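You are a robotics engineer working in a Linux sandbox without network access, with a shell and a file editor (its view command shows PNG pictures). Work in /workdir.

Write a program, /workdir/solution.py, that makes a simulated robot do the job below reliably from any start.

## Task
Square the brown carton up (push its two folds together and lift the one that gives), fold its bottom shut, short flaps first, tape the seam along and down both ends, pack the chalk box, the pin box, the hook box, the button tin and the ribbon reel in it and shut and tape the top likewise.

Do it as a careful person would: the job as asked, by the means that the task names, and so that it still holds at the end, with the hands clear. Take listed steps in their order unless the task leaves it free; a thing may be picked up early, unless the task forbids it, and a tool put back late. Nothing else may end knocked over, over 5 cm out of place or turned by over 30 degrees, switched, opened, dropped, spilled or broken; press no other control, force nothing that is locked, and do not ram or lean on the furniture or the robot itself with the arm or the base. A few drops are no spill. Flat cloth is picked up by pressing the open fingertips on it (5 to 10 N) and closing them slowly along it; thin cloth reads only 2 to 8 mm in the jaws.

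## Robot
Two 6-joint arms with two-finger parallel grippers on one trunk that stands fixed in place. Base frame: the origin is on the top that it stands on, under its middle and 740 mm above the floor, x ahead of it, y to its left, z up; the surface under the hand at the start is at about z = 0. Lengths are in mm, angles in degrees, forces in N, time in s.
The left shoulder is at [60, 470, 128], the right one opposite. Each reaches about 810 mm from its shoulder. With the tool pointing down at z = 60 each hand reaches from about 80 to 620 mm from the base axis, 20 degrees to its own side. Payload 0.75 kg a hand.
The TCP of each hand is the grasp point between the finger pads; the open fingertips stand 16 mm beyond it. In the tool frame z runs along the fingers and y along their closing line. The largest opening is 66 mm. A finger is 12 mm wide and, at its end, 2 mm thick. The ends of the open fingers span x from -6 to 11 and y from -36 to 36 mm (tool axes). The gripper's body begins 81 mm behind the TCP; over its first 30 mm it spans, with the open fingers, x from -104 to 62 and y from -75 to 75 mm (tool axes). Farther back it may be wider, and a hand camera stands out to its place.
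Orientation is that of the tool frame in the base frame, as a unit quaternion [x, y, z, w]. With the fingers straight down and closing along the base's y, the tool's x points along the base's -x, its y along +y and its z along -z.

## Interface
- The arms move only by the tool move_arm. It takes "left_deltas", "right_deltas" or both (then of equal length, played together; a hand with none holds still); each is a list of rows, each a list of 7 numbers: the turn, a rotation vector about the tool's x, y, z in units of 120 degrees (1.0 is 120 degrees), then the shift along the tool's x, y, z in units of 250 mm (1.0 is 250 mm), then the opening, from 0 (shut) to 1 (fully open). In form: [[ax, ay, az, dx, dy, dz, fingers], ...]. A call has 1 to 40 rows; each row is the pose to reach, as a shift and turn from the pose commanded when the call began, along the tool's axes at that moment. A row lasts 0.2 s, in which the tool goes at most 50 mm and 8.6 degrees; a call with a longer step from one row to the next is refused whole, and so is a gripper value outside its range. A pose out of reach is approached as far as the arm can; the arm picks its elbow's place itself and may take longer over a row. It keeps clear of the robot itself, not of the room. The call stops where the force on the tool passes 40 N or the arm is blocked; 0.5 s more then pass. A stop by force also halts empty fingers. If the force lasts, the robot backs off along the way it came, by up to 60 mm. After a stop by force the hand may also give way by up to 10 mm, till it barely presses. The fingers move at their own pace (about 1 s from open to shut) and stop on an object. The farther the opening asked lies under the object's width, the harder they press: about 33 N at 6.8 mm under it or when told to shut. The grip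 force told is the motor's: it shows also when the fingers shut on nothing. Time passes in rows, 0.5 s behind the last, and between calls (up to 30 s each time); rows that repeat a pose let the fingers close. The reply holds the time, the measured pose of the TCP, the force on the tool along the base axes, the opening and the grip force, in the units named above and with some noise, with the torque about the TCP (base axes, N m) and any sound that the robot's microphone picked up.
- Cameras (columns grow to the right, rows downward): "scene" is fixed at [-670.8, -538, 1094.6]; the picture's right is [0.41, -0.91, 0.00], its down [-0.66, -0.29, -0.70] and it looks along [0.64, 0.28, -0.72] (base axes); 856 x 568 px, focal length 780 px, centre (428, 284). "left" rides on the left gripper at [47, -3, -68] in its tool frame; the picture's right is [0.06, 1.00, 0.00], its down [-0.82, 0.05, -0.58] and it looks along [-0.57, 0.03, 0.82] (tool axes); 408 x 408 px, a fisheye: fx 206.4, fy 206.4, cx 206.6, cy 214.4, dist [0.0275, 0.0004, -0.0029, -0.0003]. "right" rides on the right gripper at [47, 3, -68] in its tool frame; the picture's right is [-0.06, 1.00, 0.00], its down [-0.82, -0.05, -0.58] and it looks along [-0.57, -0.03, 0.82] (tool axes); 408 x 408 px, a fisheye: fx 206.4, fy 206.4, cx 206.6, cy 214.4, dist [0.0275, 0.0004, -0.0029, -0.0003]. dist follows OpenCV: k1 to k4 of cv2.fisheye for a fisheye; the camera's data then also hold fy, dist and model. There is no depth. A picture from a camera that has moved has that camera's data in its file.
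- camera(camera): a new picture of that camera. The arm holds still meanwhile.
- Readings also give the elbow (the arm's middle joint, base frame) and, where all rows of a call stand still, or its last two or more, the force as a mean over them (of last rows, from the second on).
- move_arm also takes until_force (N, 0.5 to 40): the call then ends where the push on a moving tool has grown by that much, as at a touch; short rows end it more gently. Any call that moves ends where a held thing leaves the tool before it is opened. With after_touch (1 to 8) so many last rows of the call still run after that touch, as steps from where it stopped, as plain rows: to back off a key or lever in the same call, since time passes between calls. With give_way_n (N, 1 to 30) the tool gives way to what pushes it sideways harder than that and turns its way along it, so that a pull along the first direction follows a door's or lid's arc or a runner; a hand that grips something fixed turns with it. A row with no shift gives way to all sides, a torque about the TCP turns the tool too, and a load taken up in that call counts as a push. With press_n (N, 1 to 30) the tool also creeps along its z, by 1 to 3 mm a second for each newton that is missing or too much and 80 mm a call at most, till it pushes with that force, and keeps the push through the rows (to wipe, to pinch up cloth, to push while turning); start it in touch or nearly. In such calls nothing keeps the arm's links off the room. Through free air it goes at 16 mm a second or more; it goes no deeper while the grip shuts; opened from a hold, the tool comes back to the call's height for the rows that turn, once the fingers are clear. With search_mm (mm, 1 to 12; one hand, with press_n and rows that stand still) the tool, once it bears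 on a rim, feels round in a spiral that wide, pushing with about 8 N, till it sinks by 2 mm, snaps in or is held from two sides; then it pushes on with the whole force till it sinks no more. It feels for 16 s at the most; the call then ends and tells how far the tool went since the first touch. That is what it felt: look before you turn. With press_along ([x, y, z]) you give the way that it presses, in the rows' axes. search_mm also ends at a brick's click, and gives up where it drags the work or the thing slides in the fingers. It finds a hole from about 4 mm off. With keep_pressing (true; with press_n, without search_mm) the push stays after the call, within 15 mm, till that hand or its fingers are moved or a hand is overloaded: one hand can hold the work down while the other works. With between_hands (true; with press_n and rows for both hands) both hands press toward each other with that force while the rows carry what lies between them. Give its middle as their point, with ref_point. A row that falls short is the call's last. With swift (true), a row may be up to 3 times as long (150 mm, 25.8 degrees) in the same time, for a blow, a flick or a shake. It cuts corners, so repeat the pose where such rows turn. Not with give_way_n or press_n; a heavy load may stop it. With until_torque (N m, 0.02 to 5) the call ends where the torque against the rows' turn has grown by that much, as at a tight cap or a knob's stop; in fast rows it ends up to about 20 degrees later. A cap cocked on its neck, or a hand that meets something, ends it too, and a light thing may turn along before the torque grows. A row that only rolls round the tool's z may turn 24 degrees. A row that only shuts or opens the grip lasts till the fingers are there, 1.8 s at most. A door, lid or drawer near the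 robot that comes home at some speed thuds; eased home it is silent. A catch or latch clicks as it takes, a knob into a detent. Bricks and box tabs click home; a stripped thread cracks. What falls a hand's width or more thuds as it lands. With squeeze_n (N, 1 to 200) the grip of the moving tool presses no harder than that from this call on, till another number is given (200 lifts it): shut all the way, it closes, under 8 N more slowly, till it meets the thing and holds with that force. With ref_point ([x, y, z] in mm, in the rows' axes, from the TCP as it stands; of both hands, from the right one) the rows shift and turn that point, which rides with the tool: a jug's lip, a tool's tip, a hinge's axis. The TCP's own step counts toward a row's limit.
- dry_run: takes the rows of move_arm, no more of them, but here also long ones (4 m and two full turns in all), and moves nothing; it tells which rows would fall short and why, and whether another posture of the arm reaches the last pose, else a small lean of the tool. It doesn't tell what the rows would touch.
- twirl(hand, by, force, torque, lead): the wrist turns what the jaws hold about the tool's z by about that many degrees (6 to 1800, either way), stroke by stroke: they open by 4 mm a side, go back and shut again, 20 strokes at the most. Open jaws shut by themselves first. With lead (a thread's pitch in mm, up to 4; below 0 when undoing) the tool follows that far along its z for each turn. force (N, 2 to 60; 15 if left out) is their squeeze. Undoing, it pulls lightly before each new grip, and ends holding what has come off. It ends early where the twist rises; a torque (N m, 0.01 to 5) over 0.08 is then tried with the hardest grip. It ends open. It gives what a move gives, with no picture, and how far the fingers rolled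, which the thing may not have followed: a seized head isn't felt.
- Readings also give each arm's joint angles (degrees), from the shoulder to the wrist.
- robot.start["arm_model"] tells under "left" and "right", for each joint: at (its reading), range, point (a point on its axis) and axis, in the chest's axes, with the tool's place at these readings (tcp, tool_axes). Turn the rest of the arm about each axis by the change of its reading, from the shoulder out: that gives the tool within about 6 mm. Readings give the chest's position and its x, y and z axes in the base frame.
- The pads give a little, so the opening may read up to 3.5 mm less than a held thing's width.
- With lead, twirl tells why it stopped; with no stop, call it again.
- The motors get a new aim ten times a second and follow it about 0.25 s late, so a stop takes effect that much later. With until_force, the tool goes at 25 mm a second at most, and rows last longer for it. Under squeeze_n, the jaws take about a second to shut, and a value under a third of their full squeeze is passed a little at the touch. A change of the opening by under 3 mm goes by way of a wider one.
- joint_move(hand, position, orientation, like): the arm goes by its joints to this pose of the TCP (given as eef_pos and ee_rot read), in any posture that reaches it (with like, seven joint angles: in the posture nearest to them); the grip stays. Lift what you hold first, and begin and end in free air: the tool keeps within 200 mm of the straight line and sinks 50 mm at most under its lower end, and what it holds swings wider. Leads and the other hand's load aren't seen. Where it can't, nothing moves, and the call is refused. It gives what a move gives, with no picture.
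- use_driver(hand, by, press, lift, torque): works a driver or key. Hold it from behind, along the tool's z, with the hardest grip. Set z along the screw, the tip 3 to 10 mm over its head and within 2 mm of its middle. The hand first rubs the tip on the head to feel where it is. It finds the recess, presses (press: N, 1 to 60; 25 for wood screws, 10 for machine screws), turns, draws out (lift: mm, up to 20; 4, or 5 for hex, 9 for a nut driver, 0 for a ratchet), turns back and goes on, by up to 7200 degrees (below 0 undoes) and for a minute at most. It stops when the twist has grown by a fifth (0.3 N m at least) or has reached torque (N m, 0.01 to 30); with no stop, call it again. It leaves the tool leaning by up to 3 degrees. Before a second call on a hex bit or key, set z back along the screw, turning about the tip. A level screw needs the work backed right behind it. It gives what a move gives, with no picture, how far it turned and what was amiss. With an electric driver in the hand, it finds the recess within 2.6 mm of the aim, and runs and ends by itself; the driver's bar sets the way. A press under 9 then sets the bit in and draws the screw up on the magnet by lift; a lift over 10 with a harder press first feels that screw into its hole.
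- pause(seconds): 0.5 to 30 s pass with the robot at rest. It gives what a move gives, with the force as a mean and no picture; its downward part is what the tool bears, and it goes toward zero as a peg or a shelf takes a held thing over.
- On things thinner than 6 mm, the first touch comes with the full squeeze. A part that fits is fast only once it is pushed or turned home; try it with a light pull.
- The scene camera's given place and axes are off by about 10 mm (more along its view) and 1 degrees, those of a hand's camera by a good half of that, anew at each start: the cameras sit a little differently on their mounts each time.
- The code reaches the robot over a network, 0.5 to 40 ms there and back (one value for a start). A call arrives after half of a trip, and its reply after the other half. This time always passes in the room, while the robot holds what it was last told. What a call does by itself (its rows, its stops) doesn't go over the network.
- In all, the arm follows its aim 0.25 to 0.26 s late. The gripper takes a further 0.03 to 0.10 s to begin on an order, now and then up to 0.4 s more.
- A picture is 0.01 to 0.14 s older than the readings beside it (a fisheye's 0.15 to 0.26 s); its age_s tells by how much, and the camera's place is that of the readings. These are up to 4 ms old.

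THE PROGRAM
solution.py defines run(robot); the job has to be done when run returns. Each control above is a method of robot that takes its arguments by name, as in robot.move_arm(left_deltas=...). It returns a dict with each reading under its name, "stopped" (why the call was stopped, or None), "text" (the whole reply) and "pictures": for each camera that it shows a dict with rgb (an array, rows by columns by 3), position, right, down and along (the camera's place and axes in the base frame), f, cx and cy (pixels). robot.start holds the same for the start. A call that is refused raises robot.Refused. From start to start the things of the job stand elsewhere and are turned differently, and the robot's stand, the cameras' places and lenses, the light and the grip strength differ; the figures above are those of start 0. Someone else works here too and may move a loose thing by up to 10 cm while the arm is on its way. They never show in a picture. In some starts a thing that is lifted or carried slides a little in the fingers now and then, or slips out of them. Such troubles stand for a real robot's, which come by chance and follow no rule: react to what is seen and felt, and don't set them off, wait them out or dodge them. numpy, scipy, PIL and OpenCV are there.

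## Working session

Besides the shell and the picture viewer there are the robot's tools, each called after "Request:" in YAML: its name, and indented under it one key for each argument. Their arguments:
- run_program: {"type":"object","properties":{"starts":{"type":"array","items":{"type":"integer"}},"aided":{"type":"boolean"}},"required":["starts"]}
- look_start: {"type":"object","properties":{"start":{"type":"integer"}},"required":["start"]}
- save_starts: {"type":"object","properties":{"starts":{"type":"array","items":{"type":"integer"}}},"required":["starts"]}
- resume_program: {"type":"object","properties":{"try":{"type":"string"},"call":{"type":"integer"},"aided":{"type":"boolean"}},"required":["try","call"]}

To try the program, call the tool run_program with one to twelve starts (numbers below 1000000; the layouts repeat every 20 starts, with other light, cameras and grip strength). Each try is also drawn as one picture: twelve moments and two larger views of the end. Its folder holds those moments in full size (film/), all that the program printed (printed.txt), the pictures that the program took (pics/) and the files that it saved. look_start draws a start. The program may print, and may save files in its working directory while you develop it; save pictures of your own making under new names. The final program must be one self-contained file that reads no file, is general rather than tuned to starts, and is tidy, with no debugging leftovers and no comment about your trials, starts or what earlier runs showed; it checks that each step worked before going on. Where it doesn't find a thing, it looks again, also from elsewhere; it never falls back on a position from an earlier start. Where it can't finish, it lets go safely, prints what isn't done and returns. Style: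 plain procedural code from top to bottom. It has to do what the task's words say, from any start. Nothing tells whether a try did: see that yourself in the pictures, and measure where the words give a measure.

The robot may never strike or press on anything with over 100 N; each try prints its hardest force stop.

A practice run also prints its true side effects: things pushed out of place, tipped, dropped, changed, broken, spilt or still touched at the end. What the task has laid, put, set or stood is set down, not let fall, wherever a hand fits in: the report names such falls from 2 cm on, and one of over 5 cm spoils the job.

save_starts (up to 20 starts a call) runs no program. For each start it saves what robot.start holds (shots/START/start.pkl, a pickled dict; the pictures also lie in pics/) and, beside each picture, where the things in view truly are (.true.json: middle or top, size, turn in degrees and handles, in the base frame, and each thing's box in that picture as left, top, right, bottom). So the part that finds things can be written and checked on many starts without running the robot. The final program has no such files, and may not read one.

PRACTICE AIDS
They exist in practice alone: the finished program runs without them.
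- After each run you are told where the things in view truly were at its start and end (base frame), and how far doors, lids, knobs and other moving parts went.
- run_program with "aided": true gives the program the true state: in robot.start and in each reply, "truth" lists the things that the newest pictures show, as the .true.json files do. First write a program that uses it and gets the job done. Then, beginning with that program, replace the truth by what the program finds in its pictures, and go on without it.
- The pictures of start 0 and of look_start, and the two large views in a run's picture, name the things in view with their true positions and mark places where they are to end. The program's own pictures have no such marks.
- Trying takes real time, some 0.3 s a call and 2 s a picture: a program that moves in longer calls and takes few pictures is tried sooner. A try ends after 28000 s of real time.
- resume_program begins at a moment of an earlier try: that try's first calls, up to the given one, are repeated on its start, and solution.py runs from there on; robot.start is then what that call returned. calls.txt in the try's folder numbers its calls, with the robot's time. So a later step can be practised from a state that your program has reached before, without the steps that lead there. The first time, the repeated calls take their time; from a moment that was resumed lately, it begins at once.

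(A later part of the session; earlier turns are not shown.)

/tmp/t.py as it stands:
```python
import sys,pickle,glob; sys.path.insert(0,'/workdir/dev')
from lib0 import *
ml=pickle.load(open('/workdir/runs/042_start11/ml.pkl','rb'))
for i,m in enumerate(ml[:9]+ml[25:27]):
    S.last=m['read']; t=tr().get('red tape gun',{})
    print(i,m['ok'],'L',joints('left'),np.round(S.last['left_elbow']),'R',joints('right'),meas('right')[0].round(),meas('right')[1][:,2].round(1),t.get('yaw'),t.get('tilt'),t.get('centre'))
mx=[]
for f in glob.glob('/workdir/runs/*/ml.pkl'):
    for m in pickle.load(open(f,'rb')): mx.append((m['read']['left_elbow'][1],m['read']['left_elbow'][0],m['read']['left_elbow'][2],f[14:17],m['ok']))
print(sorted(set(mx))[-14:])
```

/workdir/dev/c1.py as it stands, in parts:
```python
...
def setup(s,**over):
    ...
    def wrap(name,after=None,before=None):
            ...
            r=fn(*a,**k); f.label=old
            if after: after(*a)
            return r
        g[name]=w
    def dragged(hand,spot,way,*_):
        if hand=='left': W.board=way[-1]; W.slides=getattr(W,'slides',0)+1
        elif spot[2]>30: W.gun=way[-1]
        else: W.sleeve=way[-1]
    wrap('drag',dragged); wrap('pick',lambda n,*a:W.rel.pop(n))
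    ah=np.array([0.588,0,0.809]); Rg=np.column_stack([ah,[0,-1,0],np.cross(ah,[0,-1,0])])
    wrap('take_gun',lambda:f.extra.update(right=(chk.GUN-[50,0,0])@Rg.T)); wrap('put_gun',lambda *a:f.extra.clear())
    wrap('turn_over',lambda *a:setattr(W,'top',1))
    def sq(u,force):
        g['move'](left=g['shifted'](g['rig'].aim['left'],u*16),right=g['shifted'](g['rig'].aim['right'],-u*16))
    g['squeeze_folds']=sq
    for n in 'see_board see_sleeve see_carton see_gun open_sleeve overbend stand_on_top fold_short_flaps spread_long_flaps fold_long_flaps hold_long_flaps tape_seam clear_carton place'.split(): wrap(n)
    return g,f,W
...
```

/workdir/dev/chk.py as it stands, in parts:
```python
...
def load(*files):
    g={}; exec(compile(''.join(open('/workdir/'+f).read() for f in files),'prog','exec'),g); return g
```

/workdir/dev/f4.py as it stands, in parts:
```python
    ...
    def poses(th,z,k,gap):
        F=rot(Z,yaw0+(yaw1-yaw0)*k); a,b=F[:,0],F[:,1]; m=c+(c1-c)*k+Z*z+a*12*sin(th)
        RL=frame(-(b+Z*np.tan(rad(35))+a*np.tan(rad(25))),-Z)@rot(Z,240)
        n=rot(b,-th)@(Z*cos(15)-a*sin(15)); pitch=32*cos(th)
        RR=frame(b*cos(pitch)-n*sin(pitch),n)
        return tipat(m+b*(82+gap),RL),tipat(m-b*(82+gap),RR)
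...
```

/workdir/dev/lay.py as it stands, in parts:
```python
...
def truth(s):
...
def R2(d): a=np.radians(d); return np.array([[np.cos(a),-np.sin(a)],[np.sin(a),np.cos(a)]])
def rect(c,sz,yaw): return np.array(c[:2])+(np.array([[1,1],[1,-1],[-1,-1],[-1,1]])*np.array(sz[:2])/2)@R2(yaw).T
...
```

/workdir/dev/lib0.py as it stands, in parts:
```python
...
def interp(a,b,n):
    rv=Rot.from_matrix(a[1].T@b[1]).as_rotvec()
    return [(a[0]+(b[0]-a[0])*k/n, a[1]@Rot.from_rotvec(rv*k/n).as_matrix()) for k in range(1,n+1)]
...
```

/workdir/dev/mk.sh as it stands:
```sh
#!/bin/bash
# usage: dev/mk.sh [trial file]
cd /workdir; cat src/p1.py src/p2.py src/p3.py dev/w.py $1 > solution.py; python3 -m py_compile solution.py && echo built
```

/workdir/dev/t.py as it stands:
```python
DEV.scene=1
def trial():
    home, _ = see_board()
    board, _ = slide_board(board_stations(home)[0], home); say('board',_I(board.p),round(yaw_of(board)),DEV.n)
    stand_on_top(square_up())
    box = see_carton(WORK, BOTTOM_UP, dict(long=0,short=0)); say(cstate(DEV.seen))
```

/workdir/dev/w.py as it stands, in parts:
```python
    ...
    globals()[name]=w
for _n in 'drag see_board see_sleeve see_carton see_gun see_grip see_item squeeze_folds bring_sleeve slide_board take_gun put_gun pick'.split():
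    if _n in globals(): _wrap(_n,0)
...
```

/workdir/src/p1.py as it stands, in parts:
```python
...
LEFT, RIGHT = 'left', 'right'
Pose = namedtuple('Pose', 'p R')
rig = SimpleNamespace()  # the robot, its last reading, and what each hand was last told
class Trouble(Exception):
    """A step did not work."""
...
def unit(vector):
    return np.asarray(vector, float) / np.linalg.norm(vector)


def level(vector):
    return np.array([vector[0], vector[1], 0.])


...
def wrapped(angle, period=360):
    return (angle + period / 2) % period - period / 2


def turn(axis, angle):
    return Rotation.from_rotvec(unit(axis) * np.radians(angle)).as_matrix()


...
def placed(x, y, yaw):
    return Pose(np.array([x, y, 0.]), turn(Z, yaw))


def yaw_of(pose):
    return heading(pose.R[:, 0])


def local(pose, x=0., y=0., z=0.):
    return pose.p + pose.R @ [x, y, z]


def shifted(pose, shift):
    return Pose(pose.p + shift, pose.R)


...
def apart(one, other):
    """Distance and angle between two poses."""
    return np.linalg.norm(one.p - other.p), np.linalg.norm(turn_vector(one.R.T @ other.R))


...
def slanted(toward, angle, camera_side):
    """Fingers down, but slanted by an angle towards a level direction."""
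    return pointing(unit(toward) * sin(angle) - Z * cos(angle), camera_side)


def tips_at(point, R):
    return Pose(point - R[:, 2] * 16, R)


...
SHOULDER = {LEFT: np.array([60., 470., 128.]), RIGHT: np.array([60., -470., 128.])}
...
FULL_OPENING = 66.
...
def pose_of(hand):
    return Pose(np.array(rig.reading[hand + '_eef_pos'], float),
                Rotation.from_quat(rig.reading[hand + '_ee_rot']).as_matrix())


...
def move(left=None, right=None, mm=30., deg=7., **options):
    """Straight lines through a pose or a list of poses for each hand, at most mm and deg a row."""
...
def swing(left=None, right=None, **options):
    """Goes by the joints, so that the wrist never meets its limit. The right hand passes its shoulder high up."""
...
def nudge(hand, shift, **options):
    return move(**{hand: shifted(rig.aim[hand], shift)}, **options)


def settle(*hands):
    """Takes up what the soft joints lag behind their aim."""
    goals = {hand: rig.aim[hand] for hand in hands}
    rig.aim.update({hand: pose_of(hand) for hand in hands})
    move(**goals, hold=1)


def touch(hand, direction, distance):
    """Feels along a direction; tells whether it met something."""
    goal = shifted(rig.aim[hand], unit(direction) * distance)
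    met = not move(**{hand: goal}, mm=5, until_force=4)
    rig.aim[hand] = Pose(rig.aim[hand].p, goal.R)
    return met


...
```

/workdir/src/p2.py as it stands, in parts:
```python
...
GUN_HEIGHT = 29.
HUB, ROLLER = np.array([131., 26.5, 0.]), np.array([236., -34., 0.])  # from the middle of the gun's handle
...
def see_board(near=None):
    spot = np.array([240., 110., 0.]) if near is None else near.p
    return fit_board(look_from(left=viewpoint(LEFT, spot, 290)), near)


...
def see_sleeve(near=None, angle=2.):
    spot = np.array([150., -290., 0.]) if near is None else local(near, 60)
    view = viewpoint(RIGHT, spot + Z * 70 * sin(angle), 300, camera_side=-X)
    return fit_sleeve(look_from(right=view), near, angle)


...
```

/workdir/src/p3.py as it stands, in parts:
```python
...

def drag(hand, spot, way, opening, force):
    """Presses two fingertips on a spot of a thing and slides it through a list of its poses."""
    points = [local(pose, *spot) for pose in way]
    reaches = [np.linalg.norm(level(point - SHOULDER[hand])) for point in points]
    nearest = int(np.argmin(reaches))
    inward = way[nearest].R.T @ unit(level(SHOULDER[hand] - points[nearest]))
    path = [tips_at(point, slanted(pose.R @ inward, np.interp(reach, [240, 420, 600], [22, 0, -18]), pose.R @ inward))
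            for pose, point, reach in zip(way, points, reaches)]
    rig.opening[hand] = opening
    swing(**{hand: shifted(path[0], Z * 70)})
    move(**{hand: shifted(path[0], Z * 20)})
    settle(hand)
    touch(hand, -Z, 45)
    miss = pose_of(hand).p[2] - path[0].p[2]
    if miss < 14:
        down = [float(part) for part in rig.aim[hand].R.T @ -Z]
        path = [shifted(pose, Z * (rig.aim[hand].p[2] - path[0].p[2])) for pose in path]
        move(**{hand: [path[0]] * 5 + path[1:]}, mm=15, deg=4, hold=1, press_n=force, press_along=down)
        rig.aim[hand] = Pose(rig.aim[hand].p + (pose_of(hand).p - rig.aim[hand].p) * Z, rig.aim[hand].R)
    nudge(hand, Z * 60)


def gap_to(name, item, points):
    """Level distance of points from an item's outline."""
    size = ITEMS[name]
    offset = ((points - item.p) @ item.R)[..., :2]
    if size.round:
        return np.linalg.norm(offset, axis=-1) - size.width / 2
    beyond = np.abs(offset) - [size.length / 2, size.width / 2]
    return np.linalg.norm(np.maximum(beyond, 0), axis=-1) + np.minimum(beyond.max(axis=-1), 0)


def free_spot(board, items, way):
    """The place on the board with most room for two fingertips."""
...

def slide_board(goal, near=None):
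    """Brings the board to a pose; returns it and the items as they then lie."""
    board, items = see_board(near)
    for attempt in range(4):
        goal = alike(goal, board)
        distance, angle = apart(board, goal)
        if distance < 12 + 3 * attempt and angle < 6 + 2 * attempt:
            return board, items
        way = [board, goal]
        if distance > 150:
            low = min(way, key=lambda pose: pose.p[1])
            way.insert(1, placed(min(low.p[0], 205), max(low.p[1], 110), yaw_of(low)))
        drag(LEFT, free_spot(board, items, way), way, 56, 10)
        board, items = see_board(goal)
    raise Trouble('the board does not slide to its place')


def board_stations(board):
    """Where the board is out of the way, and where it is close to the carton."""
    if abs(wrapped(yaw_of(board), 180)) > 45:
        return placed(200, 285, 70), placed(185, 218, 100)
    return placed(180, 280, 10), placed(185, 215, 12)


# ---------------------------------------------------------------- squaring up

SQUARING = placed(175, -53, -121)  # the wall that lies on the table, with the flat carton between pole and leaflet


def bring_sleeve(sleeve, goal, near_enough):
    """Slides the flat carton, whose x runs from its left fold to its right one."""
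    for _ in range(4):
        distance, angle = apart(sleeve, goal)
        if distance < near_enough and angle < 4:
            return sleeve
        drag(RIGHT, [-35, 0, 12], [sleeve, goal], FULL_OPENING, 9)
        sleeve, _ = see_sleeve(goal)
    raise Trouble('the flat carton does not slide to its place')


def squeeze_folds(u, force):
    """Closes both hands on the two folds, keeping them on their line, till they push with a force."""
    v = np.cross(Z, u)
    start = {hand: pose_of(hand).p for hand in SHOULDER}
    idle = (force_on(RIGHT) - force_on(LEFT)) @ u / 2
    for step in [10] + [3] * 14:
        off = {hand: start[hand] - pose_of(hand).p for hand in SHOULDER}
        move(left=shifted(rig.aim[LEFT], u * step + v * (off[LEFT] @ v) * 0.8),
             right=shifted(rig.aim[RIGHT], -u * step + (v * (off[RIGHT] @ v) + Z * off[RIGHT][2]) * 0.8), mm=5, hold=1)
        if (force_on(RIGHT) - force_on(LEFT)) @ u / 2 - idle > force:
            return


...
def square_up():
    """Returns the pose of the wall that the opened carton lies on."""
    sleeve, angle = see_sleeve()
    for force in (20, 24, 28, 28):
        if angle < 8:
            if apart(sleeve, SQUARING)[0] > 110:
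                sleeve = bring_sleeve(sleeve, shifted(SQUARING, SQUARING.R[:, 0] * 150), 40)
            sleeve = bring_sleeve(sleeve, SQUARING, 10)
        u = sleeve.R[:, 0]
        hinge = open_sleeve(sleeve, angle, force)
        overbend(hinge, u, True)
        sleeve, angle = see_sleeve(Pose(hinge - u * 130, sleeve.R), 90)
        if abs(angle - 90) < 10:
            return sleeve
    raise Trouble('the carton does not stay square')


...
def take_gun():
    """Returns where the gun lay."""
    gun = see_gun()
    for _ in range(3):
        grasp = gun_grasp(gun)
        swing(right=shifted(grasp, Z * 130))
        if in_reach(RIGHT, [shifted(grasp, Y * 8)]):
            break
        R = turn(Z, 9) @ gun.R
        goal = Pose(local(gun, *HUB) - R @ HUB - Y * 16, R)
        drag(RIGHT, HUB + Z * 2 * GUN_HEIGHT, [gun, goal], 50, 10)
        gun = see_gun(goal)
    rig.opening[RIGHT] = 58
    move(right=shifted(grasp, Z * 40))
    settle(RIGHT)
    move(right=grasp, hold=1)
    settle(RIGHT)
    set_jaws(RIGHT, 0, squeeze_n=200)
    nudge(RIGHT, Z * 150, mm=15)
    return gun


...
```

```bash
cd /workdir; cut -c1-150 runs/045_start11/log.txt | head -38; cut -c1-170 runs/045_start7/log.txt | sed -n 22,56p
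```

```text
1 see_board t3 l 242,109,286 e 2,-1,-4 F 2,-4,1 w66 | in 99,-251,79 yaw -92.0 lW=2  
2 see_board cam left in 99,-251,79 yaw -92.0 lW=2
3 see_board t5 l 234,152,288 e 0,-1,-2 F 2,-3,2 w66 | in 99,-251,79 yaw -92.0 lW=2  
4 slide_board/see_board cam left in 99,-251,79 yaw -92.0 lW=2
5 drag t7 l 265,65,106 e 0,1,8 F 0,-2,1 w56 | in 99,-251,79 yaw -92.0 lW=2  
6 drag t8 l 265,63,55 e 1,-1,7 F -1,0,1 w56 | in 99,-251,79 yaw -92.0 lW=2  
7 drag t9 l 265,64,48 e 1,0,0 F 0,0,2 w56 | in 99,-251,79 yaw -92.0 lW=2  
8 drag t10 l 265,65,27 e 1,1,24 F -1,2,0 w56 | in 99,-251,79 yaw -92.0 lW=2 STOP stopped in row 7 (left hand): the force on the tool changed  
9 drag t14 l 202,180,26 e 3,-7,0 F 2,-5,7 w56 | in 99,-251,79 yaw -92.0 lW=2  
10 drag t15 l 197,190,76 e -2,3,-10 F 0,0,-2 w56 | in 99,-251,79 yaw -92.0 lW=2  
11 see_board t18 l 229,242,276 e -1,-3,-9 F 1,-1,-1 w66 | in 99,-251,79 yaw -92.0 lW=2  
12 slide_board/see_board cam left in 99,-251,79 yaw -92.0 lW=2
13 drag t20 l 207,178,99 e 2,-1,1 F 1,0,1 w56 | in 99,-251,79 yaw -92.0 lW=2  
14 drag t21 l 207,177,50 e 2,-2,2 F 0,0,1 w56 | in 99,-251,79 yaw -92.0 lW=2  
15 drag t22 l 204,178,47 e 0,0,-1 F 1,0,1 w56 | in 99,-251,79 yaw -92.0 lW=2  
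16 drag t23 l 205,178,26 e 0,0,23 F 1,-2,5 w56 | in 99,-251,79 yaw -92.0 lW=2 STOP stopped in row 6 (left hand): the force on the tool changed  
17 drag t26 l 201,183,26 e 2,-4,0 F 2,-4,10 w56 | in 99,-251,79 yaw -92.0 lW=2  
18 drag t27 l 196,191,75 e -3,4,-12 F 0,0,-2 w56 | in 99,-251,79 yaw -92.0 lW=2  
19 see_board t29 l 230,243,274 e 0,-2,-12 F -1,-2,-1 w66 | in 99,-251,79 yaw -92.0 lW=2  
20 slide_board/see_board cam left in 99,-251,79 yaw -92.0 lW=2
21 drag t31 l 205,178,97 e 0,-1,-1 F 0,0,1 w56 | in 99,-251,79 yaw -92.0 lW=2  
22 drag t32 l 206,179,47 e 1,0,-1 F -1,0,2 w56 | in 99,-251,79 yaw -92.0 lW=2  
23 drag t33 l 205,179,46 e 0,0,-2 F 0,-1,1 w56 | in 99,-251,79 yaw -92.0 lW=2  
24 drag t35 l 204,177,26 e -1,-1,24 F 2,-2,5 w56 | in 99,-251,79 yaw -92.0 lW=2 STOP stopped in row 6 (left hand): the force on the tool changed  
25 drag t38 l 200,183,26 e 1,-4,0 F 2,-4,11 w56 | in 99,-251,79 yaw -92.0 lW=2  
26 drag t38 l 195,190,74 e -4,3,-12 F 0,-1,-2 w56 | in 99,-251,79 yaw -92.0 lW=2  
27 see_board t41 l 230,245,273 e 0,0,-12 F 0,0,-1 w66 | in 99,-251,79 yaw -92.0 lW=2  
28 slide_board/see_board cam left in 99,-251,79 yaw -92.0 lW=2
29 drag t43 l 206,179,98 e 1,1,0 F 0,0,1 w56 | in 99,-251,79 yaw -92.0 lW=2  
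30 drag t44 l 205,179,47 e 0,1,-1 F 1,-1,1 w56 | in 99,-251,79 yaw -92.0 lW=2  
31 drag t45 l 203,180,45 e -2,1,-2 F 0,1,1 w56 | in 99,-251,79 yaw -92.0 lW=2  
32 drag t47 l 204,178,26 e -1,0,24 F 1,0,-1 w56 | in 99,-251,79 yaw -92.0 lW=2 STOP stopped in row 7 (left hand): the force on the tool changed  
33 drag t49 l 201,183,26 e 2,-4,0 F 2,-3,11 w56 | in 99,-251,79 yaw -92.0 lW=2  
34 drag t50 l 196,190,74 e -3,3,-12 F 0,0,-1 w56 | in 99,-251,79 yaw -92.0 lW=2  
35 see_board t53 l 230,243,275 e 0,-2,-11 F 0,-1,-2 w66 | in 99,-251,79 yaw -92.0 lW=2  
36 slide_board/see_board cam left in 99,-251,79 yaw -92.0 lW=2
>> Traceback (most recent call last):
  File "solution.py", line 974, in run
21 see_sleeve t33 r 151,-289,302 e 1,1,-1 F 0,1,1 w66 | in 31,-212,79 yaw -111.0 lW=2  
22 see_sleeve cam right in 31,-212,79 yaw -111.0 lW=2
23 drag t36 r 84,-189,100 e 3,0,3 F 0,0,0 w66 | in 31,-212,79 yaw -111.0 lW=2  
24 drag t37 r 84,-189,50 e 2,0,3 F 0,0,1 w66 | in 31,-212,79 yaw -111.0 lW=2  
25 drag t38 r 83,-189,46 e 2,0,-1 F 0,1,1 w66 | in 31,-212,79 yaw -111.0 lW=2  
26 drag t40 r 83,-188,27 e 2,1,24 F 2,1,5 w66 | in 31,-212,79 yaw -111.0 lW=2 STOP stopped in row 6 (right hand): the force on the tool changed 
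27 drag t42 r 112,-154,28 e -4,-5,1 F -1,-4,6 w66 | in 58,-170,79 yaw -114.0 lW=2  
28 drag t44 r 113,-153,77 e -3,-5,-11 F -1,1,-2 w66 | in 59,-169,79 yaw -114.0 lW=2  
29 see_sleeve t47 r 65,-232,296 e -2,1,-6 F -1,0,-2 w66 | in 59,-169,79 yaw -114.0 lW=2  
30 bring_sleeve/see_sleeve cam right in 59,-169,79 yaw -114.0 lW=2
31 drag t50 r 108,-150,99 e -3,0,1 F 1,0,1 w66 | in 59,-169,79 yaw -114.0 lW=2  
32 drag t51 r 109,-150,50 e -2,0,2 F 0,1,1 w66 | in 59,-169,79 yaw -114.0 lW=2  
33 drag t52 r 109,-151,46 e -1,-1,-1 F -1,0,1 w66 | in 59,-169,79 yaw -114.0 lW=2  
34 drag t53 r 110,-152,28 e -1,-2,25 F -1,0,2 w66 | in 58,-169,79 yaw -114.0 lW=2 STOP stopped in row 6 (right hand): the force on the tool changed 
35 drag t56 r 111,-151,27 e -5,-3,-1 F -2,-5,10 w66 | in 60,-166,79 yaw -114.0 lW=2  
36 drag t57 r 116,-152,77 e 0,-3,-10 F 1,0,-2 w66 | in 61,-166,79 yaw -114.0 lW=2  
37 see_sleeve t60 r 68,-231,295 e 2,2,-8 F 0,0,-1 w66 | in 61,-166,79 yaw -114.0 lW=2  
38 bring_sleeve/see_sleeve cam right in 61,-166,79 yaw -114.0 lW=2
39 drag t63 r 112,-147,98 e 0,0,1 F 0,0,1 w66 | in 61,-166,79 yaw -114.0 lW=2  
40 drag t64 r 113,-148,47 e 1,0,-1 F 0,0,1 w66 | in 61,-166,79 yaw -114.0 lW=2  
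41 drag t65 r 113,-148,46 e 1,0,-2 F 0,-1,1 w66 | in 61,-166,79 yaw -114.0 lW=2  
42 drag t67 r 113,-146,28 e 1,1,25 F 1,1,3 w66 | in 60,-166,79 yaw -114.0 lW=2 STOP stopped in row 6 (right hand): the force on the tool changed 
43 drag t69 r 113,-148,28 e -3,0,0 F -1,-1,9 w66 | in 61,-166,78 yaw -114.0 lW=2  
44 drag t70 r 114,-152,77 e -2,-4,-11 F 1,0,-1 w66 | in 61,-166,79 yaw -115.0 lW=2  
45 see_sleeve t73 r 66,-232,294 e -1,1,-8 F 0,0,0 w66 | in 61,-166,79 yaw -115.0 lW=2  
46 bring_sleeve/see_sleeve cam right in 61,-166,79 yaw -115.0 lW=2
47 drag t76 r 110,-146,99 e -2,2,1 F -1,1,1 w66 | in 61,-166,79 yaw -115.0 lW=2  
48 drag t77 r 111,-146,48 e -1,2,0 F -1,0,2 w66 | in 61,-166,79 yaw -115.0 lW=2  
49 drag t78 r 114,-148,46 e 1,0,-2 F -1,0,0 w66 | in 61,-166,79 yaw -115.0 lW=2  
50 drag t80 r 114,-149,28 e 1,-1,25 F 1,1,1 w66 | in 61,-167,79 yaw -115.0 lW=2 STOP stopped in row 6 (right hand): the force on the tool changed 
51 drag t82 r 114,-150,28 e -3,-1,0 F -2,-5,8 w66 | in 61,-165,79 yaw -115.0 lW=2  
52 drag t83 r 114,-152,77 e -3,-4,-11 F 1,1,-2 w66 | in 61,-165,79 yaw -115.0 lW=2  
53 see_sleeve t86 r 66,-233,295 e -1,0,-8 F 0,2,-1 w66 | in 61,-165,79 yaw -115.0 lW=2  
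54 bring_sleeve/see_sleeve cam right in 61,-165,79 yaw -115.0 lW=2
>> Traceback (most recent call last):
```

```bash
cd /workdir; cat > dev/q.py <<'E'
import pickle,sys,numpy as np
# usage: q.py run first last names...
C=pickle.load(open(f'runs/{sys.argv[1]}/calls.pkl','rb')); a,b=int(sys.argv[2]),int(sys.argv[3])
for c in C:
    if a<=c['n']<=b:
        T={t['name']:t for t in c['read']['truth']}
        print(c['n'],c['label'].split('/')[-1],' | '.join(f"{n}: {[round(v) for v in t.get('centre',t.get('top'))]} y{t.get('yaw')} t{t.get('tilt')}" for k in sys.argv[4:] for n,t in T.items() if n.endswith(k)))
E
python3 dev/q.py 045_start0 1 36 board; cut -c1-70 runs/045_start0/log.txt | sed -n 5,27p
```

```text
1 see_board trimmings board: [207, -8, 6] y100.0 t0
3 see_board trimmings board: [207, -8, 6] y100.0 t0
5 drag trimmings board: [207, -8, 6] y100.0 t0
6 drag trimmings board: [207, -8, 6] y100.0 t0
7 drag trimmings board: [207, -8, 6] y100.0 t0
8 drag trimmings board: [207, -8, 6] y100.0 t0
9 drag trimmings board: [152, 231, 6] y113.0 t0
10 drag trimmings board: [152, 231, 6] y113.0 t0
11 see_board trimmings board: [152, 231, 6] y113.0 t0
13 drag trimmings board: [152, 231, 6] y113.0 t0
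14 drag trimmings board: [152, 231, 6] y113.0 t0
15 drag trimmings board: [152, 231, 6] y113.0 t0
16 drag trimmings board: [152, 231, 6] y113.0 t0
17 drag trimmings board: [152, 232, 6] y113.0 t0
18 drag trimmings board: [152, 232, 6] y113.0 t0
19 see_board trimmings board: [152, 232, 6] y113.0 t0
21 drag trimmings board: [152, 232, 6] y113.0 t0
22 drag trimmings board: [152, 232, 6] y113.0 t0
23 drag trimmings board: [152, 232, 6] y113.0 t0
24 drag trimmings board: [152, 232, 6] y113.0 t0
25 drag trimmings board: [152, 232, 6] y113.0 t0
26 drag trimmings board: [151, 233, 6] y113.0 t0
27 see_board trimmings board: [151, 233, 6] y113.0 t0
29 drag trimmings board: [151, 233, 6] y113.0 t0
30 drag trimmings board: [151, 233, 6] y113.0 t0
31 drag trimmings board: [151, 233, 6] y113.0 t0
32 drag trimmings board: [151, 232, 6] y113.0 t0
33 drag trimmings board: [151, 233, 6] y113.0 t0
34 drag trimmings board: [151, 234, 6] y113.0 t0
35 see_board trimmings board: [151, 234, 6] y113.0 t0
5 drag t8 l 252,-88,95 e 4,1,-2 F 0,0,1 w56 | in 117,-301,79 yaw -89.0
6 drag t9 l 252,-88,45 e 4,0,-3 F 0,-1,2 w56 | in 117,-301,79 yaw -89.
7 drag t10 l 250,-87,39 e 1,1,-9 F 0,-2,1 w56 | in 117,-301,79 yaw -89
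8 drag t11 l 249,-87,31 e 1,2,29 F -1,3,0 w56 | in 117,-301,79 yaw -89
9 drag t17 l 200,177,30 e 1,-9,-1 F 3,-5,6 w56 | in 117,-301,79 yaw -8
10 drag t18 l 197,186,82 e -2,0,-8 F 1,0,-2 w56 | in 117,-301,79 yaw -
11 see_board t20 l 228,240,278 e -2,-4,-8 F -1,-1,-2 w66 | in 117,-301
12 slide_board/see_board cam left in 117,-301,79 yaw -89.0 lW=2
13 drag t22 l 208,152,99 e 0,-3,1 F 1,-1,1 w56 | in 117,-301,79 yaw -8
14 drag t23 l 208,151,50 e 0,-4,2 F 1,0,2 w56 | in 117,-301,79 yaw -89
15 drag t24 l 208,154,47 e 0,-1,-1 F 0,0,1 w56 | in 117,-301,79 yaw -8
16 drag t26 l 208,155,29 e 0,0,26 F 0,2,0 w56 | in 117,-301,79 yaw -89
17 drag t30 l 193,182,31 e 3,-8,2 F 2,-5,10 w56 | in 117,-301,79 yaw -
18 drag t31 l 187,194,78 e -2,4,-12 F 0,0,-2 w56 | in 117,-301,79 yaw 
19 see_board t33 l 231,245,273 e 1,0,-12 F 0,0,-2 w66 | in 117,-301,79
20 slide_board/see_board cam left in 117,-301,79 yaw -89.0 lW=2
21 drag t35 l 219,161,96 e 2,1,-2 F 1,-1,1 w56 | in 117,-301,79 yaw -8
22 drag t36 l 220,159,46 e 3,-1,-2 F 0,0,2 w56 | in 117,-301,79 yaw -8
23 drag t37 l 216,159,44 e -1,-1,-3 F 1,-1,0 w56 | in 117,-301,79 yaw 
24 drag t39 l 217,159,29 e -1,-1,26 F 0,1,5 w56 | in 117,-301,79 yaw -
25 drag t43 l 202,177,30 e 3,-9,1 F 1,-4,9 w56 | in 117,-301,79 yaw -8
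26 drag t44 l 196,190,75 e -3,3,-15 F 1,0,-2 w56 | in 117,-301,79 yaw 
27 see_board t46 l 227,246,274 e -3,1,-11 F 0,0,-3 w66 | in 117,-301,7
```

View /workdir/runs/045_start0/film.png

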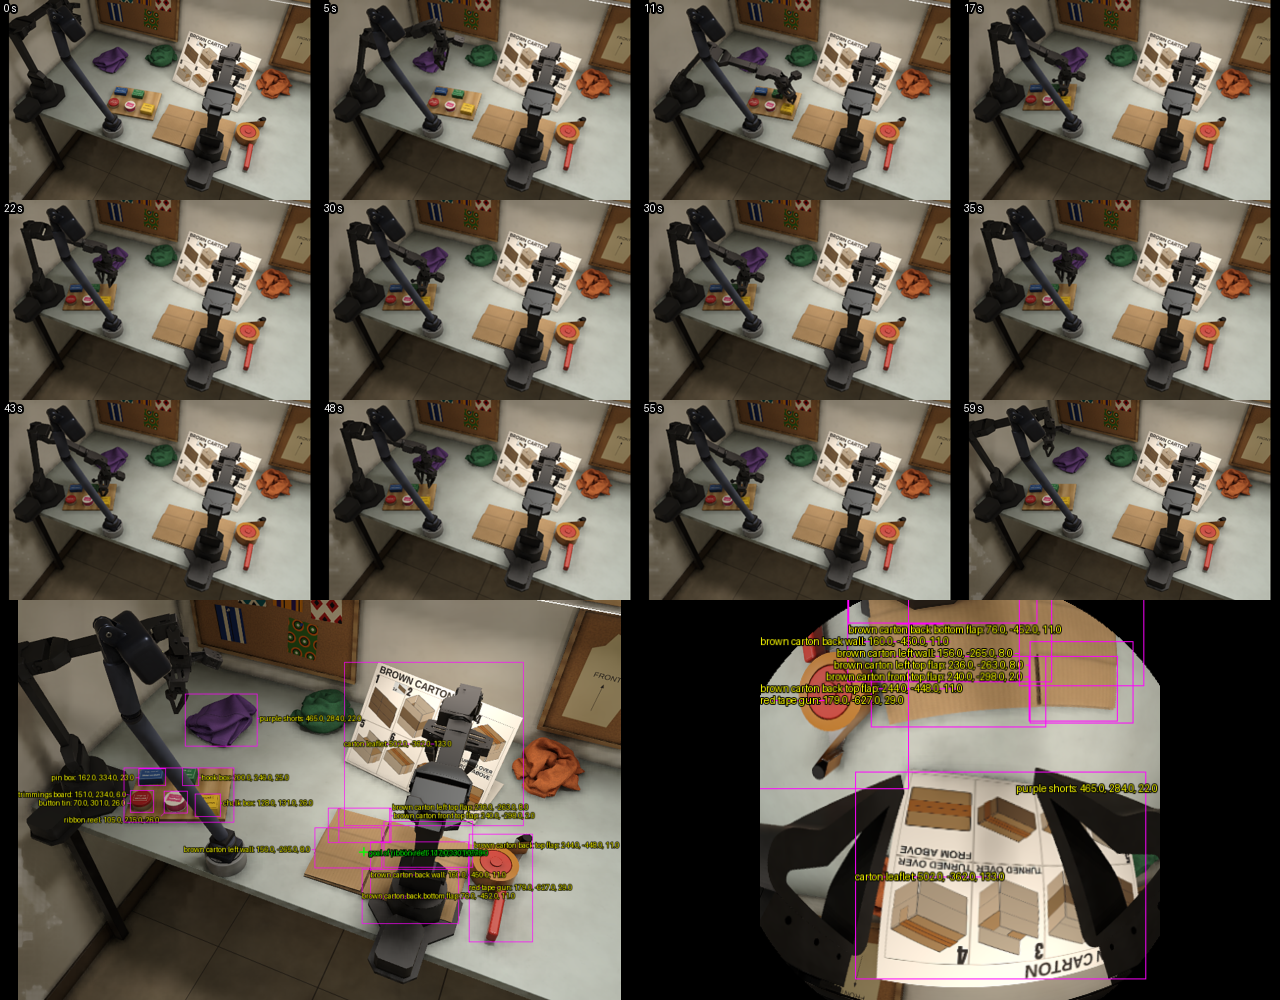

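```bash
cd /workdir
cat > dev/c2.py <<'E'
import sys; sys.path.insert(0,'/workdir/dev')
import numpy as np
from lay import truth,R2,rect
def rd(P,c,sz,yaw):
    q=np.abs((P-c)@R2(yaw))-np.array(sz)/2; return np.linalg.norm(np.maximum(q,0),axis=-1)+np.minimum(q.max(-1),0)
def outline(c,sz,yaw):
    r=rect(c,sz,yaw); return np.vstack([np.linspace(r[i],r[(i+1)%4],30) for i in range(4)])
G=np.array([175,-53.]);GY=-121
for s in range(20):
    T=truth(s); t=T['brown carton inside']; p=np.array(t['top'][:2])+R2(t['yaw'])@[0,40]; y=t['yaw']; L=T['carton leaflet']
    out=[]
    for k in np.linspace(0,1,21):
        yy=y+(GY-y)*k; pp=p+(G-p)*k; c=pp+R2(yy)@[75,0]
        out.append((rd(outline(c,[370,240],yy),L['centre'][:2],[420,193],L['yaw']).min(),rd(np.zeros(2),c,[370,240],yy)-48))
    out=np.array(out)
    dl=np.linalg.norm(p+R2(y)@[-85,0]-[60,470]); dr=[int(np.linalg.norm(p+R2(y)@q-[60,-470])) for q in ([0,0],[60,80],[110,80],[0,80])]
    b=T.get('trimmings board',{}); 
    print(s,p.round(),y,'left',int(dl),'right',dr,'leaf',out[:,0].min().round(),out[:,0].argmin(),'pole',out[:,1].min().round(),out[:,1].argmin(),'board',b.get('centre'),b.get('yaw',T['chalk box']['yaw']),'shorts',T['purple shorts']['corners'][0][:2] if 'purple shorts' in T else None)
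E
python3 dev/c2.py
```

```text
0 [ 157. -300.] -89.0 left 691 right [195, 209, 189, 246] leaf 79.0 0 pole 9.0 20 board None 96.0 shorts [373.0, 216.0]
1 [ 142. -233.] -78.0 left 622 right [251, 260, 234, 300] leaf 70.0 0 pole 9.0 20 board [288.0, 53.0, 6.0] 170.0 shorts [373.0, 216.0]
2 [ 123. -287.] -107.0 left 681 right [193, 159, 120, 212] leaf 56.0 12 pole 9.0 20 board [245.0, 114.0, 6.0] -90.0 shorts None
3 [ 118. -283.] -83.0 left 670 right [195, 199, 174, 239] leaf 82.0 0 pole 9.0 20 board None -102.0 shorts [373.0, 216.0]
4 [ 189. -310.] -82.0 left 705 right [204, 243, 231, 268] leaf 55.0 0 pole 9.0 20 board [229.0, 104.0, 6.0] 80.0 shorts [373.0, 216.0]
5 [ 120. -258.] -66.0 left 650 right [220, 246, 228, 278] leaf 35.0 0 pole 0.0 11 board None 179.0 shorts [373.0, 216.0]
6 [  87. -271.] -104.0 left 659 right [201, 151, 106, 208] leaf 49.0 14 pole 9.0 20 board None 81.0 shorts [323.0, 266.0]
7 [  68. -226.] -111.0 left 618 right [243, 170, 120, 230] leaf 6.0 20 pole -5.0 6 board [191.0, 83.0, 6.0] -101.0 shorts [323.0, 266.0]
8 [ 122. -228.] -78.0 left 616 right [250, 251, 222, 294] leaf 26.0 0 pole -0.0 9 board [178.0, 134.0, 6.0] -86.0 shorts [373.0, 266.0]
9 [ 139. -283.] -84.0 left 671 right [203, 213, 190, 251] leaf 17.0 15 pole 9.0 20 board [168.0, 222.0, 6.0] -111.0 shorts [323.0, 266.0]
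10 [ 204. -327.] -112.0 left 739 right [203, 204, 177, 245] leaf 12.0 7 pole 9.0 20 board [216.0, 10.0, 6.0] 171.0 shorts [373.0, 216.0]
11 [ 139. -252.] -92.0 left 642 right [231, 220, 187, 267] leaf 82.0 12 pole 9.0 20 board [234.0, 153.0, 6.0] 91.0 shorts [373.0, 216.0]
12 [ 136. -227.] -98.0 left 618 right [254, 226, 186, 279] leaf 71.0 9 pole 9.0 20 board [212.0, 119.0, 6.0] -98.0 shorts [373.0, 216.0]
13 [ 185. -290.] -106.0 left 694 right [219, 211, 179, 256] leaf 18.0 4 pole 9.0 20 board [223.0, 35.0, 6.0] -173.0 shorts [373.0, 216.0]
14 [ 151. -281.] -82.0 left 671 right [209, 226, 206, 262] leaf 41.0 0 pole 9.0 20 board [264.0, 16.0, 6.0] 16.0 shorts [373.0, 216.0]
15 [  62. -238.] -99.0 left 624 right [231, 175, 127, 233] leaf 7.0 20 pole -13.0 8 board None 87.0 shorts [323.0, 266.0]
16 [ 251. -349.] -138.0 left 803 right [226, 200, 162, 251] leaf -3.0 0 pole 9.0 20 board [288.0, 58.0, 6.0] -82.0 shorts [373.0, 216.0]
17 [ 128. -255.] -71.0 left 645 right [225, 246, 225, 280] leaf 81.0 0 pole 6.0 10 board [298.0, 6.0, 6.0] -170.0 shorts [373.0, 216.0]
18 [ 186. -181.] -107.0 left 589 right [315, 278, 234, 334] leaf 84.0 0 pole 9.0 20 board [265.0, 57.0, 6.0] 178.0 shorts [373.0, 216.0]
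19 [ 104. -300.] -91.0 left 686 right [175, 164, 135, 209] leaf 127.0 18 pole 9.0 20 board [219.0, 67.0, 6.0] 98.0 shorts [373.0, 216.0]
```

```bash
cd /workdir; cat > dev/c2.py <<'E'
import sys; sys.path.insert(0,'/workdir/dev')
import numpy as np
from lay import truth,R2,rect
def rd(P,c,sz,yaw):
    q=np.abs((P-c)@R2(yaw))-np.array(sz)/2; return np.linalg.norm(np.maximum(q,0),axis=-1)+np.minimum(q.max(-1),0)
def outline(c,sz,yaw):
    r=rect(c,sz,yaw); return np.vstack([np.linspace(r[i],r[(i+1)%4],30) for i in range(4)])
G=np.array([178,-55,-121.])
for s in range(20):
    T=truth(s); t=T['brown carton inside']; p=np.r_[np.array(t['top'][:2])+R2(t['yaw'])@[0,40],t['yaw']]; L=T['carton leaflet']
    p1=np.array([115+0.4*(p[0]-115),max(p[1],-210),p[2]])
    mid=np.array([150,-130,(p[2]+3*G[2])/4])
    way=[p,p1,mid,G]; out=[]
    for i,(A,B) in enumerate(zip(way,way[1:])):
        for k in np.linspace(0,1,10):
            q=A+(B-A)*k; c=q[:2]+R2(q[2])@[75,0]
            out.append((rd(outline(c,[370,240],q[2]),L['centre'][:2],[420,193],L['yaw']).min(),rd(np.zeros(2),c,[370,240],q[2])-48))
    out=np.array(out)
    dl=np.linalg.norm(p1[:2]+R2(p1[2])@[-90,-20]-[60,470]); dr=[int(np.linalg.norm(p1[:2]+R2(p1[2])@q-[60,-470])) for q in ([60,30],[70,70],[100,80])]
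    print(s,p1.round(),'left',int(dl),'right',dr,'leaf',out[:,0].min().round(),out[:,0].argmin(),'pole',out[:,1].min().round(),out[:,1].argmin())
E
python3 dev/c2.py
```

```text
0 [ 132. -210.  -89.] left 592 right [225, 238, 222] leaf 79.0 0 pole 10.0 15
1 [ 126. -210.  -78.] left 596 right [233, 254, 243] leaf 70.0 0 pole 2.0 16
2 [ 118. -210. -107.] left 591 right [205, 201, 176] leaf 62.0 19 pole 13.0 29
3 [ 116. -210.  -83.] left 593 right [224, 240, 225] leaf 82.0 0 pole 2.0 16
4 [ 144. -210.  -82.] left 595 right [238, 258, 247] leaf 55.0 0 pole 10.0 16
5 [ 117. -210.  -66.] left 605 right [243, 269, 263] leaf 35.0 0 pole -3.0 17
6 [ 104. -210. -104.] left 589 right [203, 199, 173] leaf 42.0 19 pole 9.0 14
7 [  96. -210. -111.] left 590 right [197, 186, 157] leaf -5.0 21 pole 11.0 13
8 [ 118. -210.  -78.] left 596 right [230, 249, 237] leaf 26.0 2 pole 0.0 16
9 [ 125. -210.  -84.] left 593 right [226, 243, 228] leaf 19.0 27 pole 5.0 16
10 [ 151. -210. -112.] left 598 right [215, 212, 187] leaf 12.0 0 pole 13.0 29
11 [ 125. -210.  -92.] left 591 right [219, 229, 211] leaf 86.0 24 pole 9.0 15
12 [ 123. -210.  -98.] left 590 right [213, 218, 197] leaf 75.0 19 pole 13.0 29
13 [ 143. -210. -106.] left 594 right [216, 217, 194] leaf 30.0 0 pole 13.0 29
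14 [ 129. -210.  -82.] left 594 right [231, 249, 236] leaf 41.0 0 pole 6.0 16
15 [  94. -210.  -99.] left 588 right [203, 201, 177] leaf 0.0 24 pole 1.0 14
16 [ 169. -210. -138.] left 626 right [214, 191, 160] leaf -3.0 0 pole 13.0 29
17 [ 120. -210.  -71.] left 601 right [238, 262, 254] leaf 81.0 0 pole -1.0 16
18 [ 144. -181. -107.] left 566 right [242, 240, 214] leaf 84.0 0 pole 13.0 29
19 [ 111. -210.  -91.] left 590 right [214, 223, 204] leaf 124.0 27 pole 4.0 15
```

```bash
cd /workdir; python3 - <<'E'
import re
s=open('src/p3.py').read()
a=s.index('def drag('); b=s.index('def gap_to')
s=s[:a]+'''def drag(ways, force):
    """Presses the fingertips of one or both hands on a thing and slides it along their ways. It takes two hands to turn it."""
    swing(**{hand: shifted(way[0], Z * 70) for hand, way in ways.items()})
    move(**{hand: shifted(way[0], Z * 20) for hand, way in ways.items()})
    settle(*ways)
    for hand in ways:
        touch(hand, -Z, 45)
    rises = {hand: rig.aim[hand].p[2] - way[0].p[2] for hand, way in ways.items()}
    if max(rises.values()) < 14:
        ways = {hand: [shifted(pose, Z * rises[hand]) for pose in way] for hand, way in ways.items()}
        move(**{hand: way[:1] * 5 + way[1:] for hand, way in ways.items()}, mm=15, deg=3, hold=1, press_n=force)
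        lags = {hand: level(way[-1].p - pose_of(hand).p) for hand, way in ways.items()}
        rig.aim.update({hand: Pose(pose_of(hand).p, rig.aim[hand].R) for hand in ways})
        move(**{hand: shifted(rig.aim[hand], lags[hand] * 0.8) for hand in ways}, mm=5, hold=1, press_n=force)
    move(**{hand: shifted(rig.aim[hand], Z * 70) for hand in ways})


def slide(hand, spot, way, opening, force):
    """Drags a thing by one spot through a list of its poses."""
    points = [local(pose, *spot) for pose in way]
    reaches = [np.linalg.norm(level(point - SHOULDER[hand])) for point in points]
    nearest = int(np.argmin(reaches))
    inward = way[nearest].R.T @ unit(level(SHOULDER[hand] - points[nearest]))
    rig.opening[hand] = opening
    drag({hand: [tips_at(point, slanted(pose.R @ inward, np.interp(reach, [240, 420, 600], [22, 0, -18]), pose.R @ inward))
                 for pose, point, reach in zip(way, points, reaches)]}, force)


'''+s[b:]
a=s.index('def slide_board('); b=s.index('# ---------------------------------------------------------------- squaring up')
s=s[:a]+'''def slide_board(goal, near=None):
    """Brings the board to a place, turning it as far as it follows; returns it and the items as they then lie."""
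    board, items = see_board(near)
    for attempt in range(4):
        distance = apart(board, goal)[0]
        if distance < 12 + 4 * attempt:
            return board, items
        swivel = np.clip(wrapped(yaw_of(goal) - yaw_of(board), 180), -distance / 16, distance / 16)
        way = [board, placed(*goal.p[:2], yaw_of(board) + swivel)]
        if distance > 150:
            low = min(way, key=lambda pose: pose.p[1])
            way.insert(1, placed(min(low.p[0], 205), max(low.p[1], 110), yaw_of(board) + swivel / 2))
        slide(LEFT, free_spot(board, items, way), way, 56, 20)
        board, items = see_board(way[-1])
    raise Trouble('the board does not slide to its place')


def board_stations(board):
    """Where the board is out of the way, and where it is close to the carton."""
    if abs(wrapped(yaw_of(board), 180)) > 45:
        return placed(200, 285, 75), placed(185, 218, 95)
    return placed(180, 280, 10), placed(185, 215, 12)


'''+s[b:]
a=s.index('def bring_sleeve('); b=s.index('def squeeze_folds')
s=s[:a]+'''def bring_sleeve(sleeve):
    """Slides the flat carton, whose x runs from its left fold to its right one, to where it is squared up."""
    for attempt in range(5):
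        distance, angle = apart(sleeve, SQUARING)
        if distance < 9 + 2 * attempt and angle < 4 + attempt:
            return sleeve
        if sleeve.p[1] < -230:
            way = [sleeve, placed(70 + 0.4 * sleeve.p[0], -205, yaw_of(sleeve))]
            slide(RIGHT, [-35, 0, 12], way, FULL_OPENING, 10)
        else:
            way = [sleeve, SQUARING]
            if sleeve.p[1] < -140:
                way.insert(1, placed(148, -130, (yaw_of(sleeve) + 3 * yaw_of(SQUARING)) / 4))
            rig.opening.update(left=0, right=0)
            drag({LEFT: [tips_at(local(pose, -90, -20, 9), pose.R @ slanted(X, 33, -X)) for pose in way],
                  RIGHT: [tips_at(local(pose, 65, 45, 13), pose.R @ slanted(X, 3, X)) for pose in way]}, 10)
            nudge(LEFT, Z * 80 + Y * 130)
        sleeve, _ = see_sleeve(way[-1])
    raise Trouble('the flat carton does not slide to its place')


'''+s[b:]
s=s.replace('''            if apart(sleeve, SQUARING)[0] > 110:
                sleeve = bring_sleeve(sleeve, shifted(SQUARING, SQUARING.R[:, 0] * 150), 40)
            sleeve = bring_sleeve(sleeve, SQUARING, 10)
''','''            sleeve = bring_sleeve(sleeve)
''')
s=s.replace('''        R = turn(Z, 9) @ gun.R
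        goal = Pose(local(gun, *HUB) - R @ HUB - Y * 16, R)
        drag(RIGHT, HUB + Z * 2 * GUN_HEIGHT, [gun, goal], 50, 10)
''','''        goal = shifted(gun, -Y * 20)
        slide(RIGHT, HUB + Z * 2 * GUN_HEIGHT, [gun, goal], 50, 14)
''').replace("SQUARING = placed(175, -53, -121)","SQUARING = placed(177, -55, -121)")
open('src/p3.py','w').write(s)
s=open('dev/c1.py').read()
s=s.replace("wrap('drag',dragged)","wrap('slide',dragged); wrap('drag',lambda w,f_:setattr(W,'sleeve',g['SQUARING']) if len(w)==2 else 0)")
open('dev/c1.py','w').write(s)
E
sed -i "s/'drag see_board/'drag slide see_board/" dev/w.py
python3 dev/c1.py 7; dev/mk.sh dev/t.py
```

```text
see_board 
drag pole 6 l#15[85, -127, 17]
see_sleeve q6 9 r#43[90, -199, 370]
 
open_sleeve 
overbend 
stand_on_top q6 6 r#44[-48, -167, 221]
see_carton 
fold_short_flaps hh 20 l#58[275, -24, 148]
fold_long_flaps 
hold_long_flaps 
see_gun 
take_gun 
tape_seam reach 3 r#86[304, 8, 365]; q6 9 r#81[51, -656, 299]; hh 10 l#88[116, -40, 193]
put_gun 
turn_over wall 13 l#120[173, 101, 199]; leaf -3 r#117[235, -103, 190]
see_carton^ 
spread_long_flaps^ hh 12 l#123[215, 29, 198]
see_board^ 
pick:chalk box 
place:chalk box 
pick:button tin 
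place:button tin reach 11 l#168[189, 0, 86]
pick:hook box 
place:hook box 
pick:ribbon reel 
place:ribbon reel 
pick:pin box 
place:pin box 
fold_short_flaps^ hh 20 l#233[275, -24, 75]
fold_long_flaps^ 
hold_long_flaps^ pole 18 l#246[116, -40, 95]
see_gun^ 
take_gun^ 
tape_seam^ q6 9 r#256[51, -656, 299]; pole 1 r#274[-1, -74, 225]; leaf 11 r#261[352, 21, 235]; hh 10 l#263[116, -40, 120]
clear_carton^ 
drag^ 
302 695.0 2
built
```

```bash
cd /workdir; sed -i 's/local(pose, -90, -20, 9)/local(pose, -90, 5, 9)/; s/local(pose, 65, 45, 13)/local(pose, 65, 60, 13)/' src/p3.py; dev/mk.sh dev/t.py
```

```text
built
```

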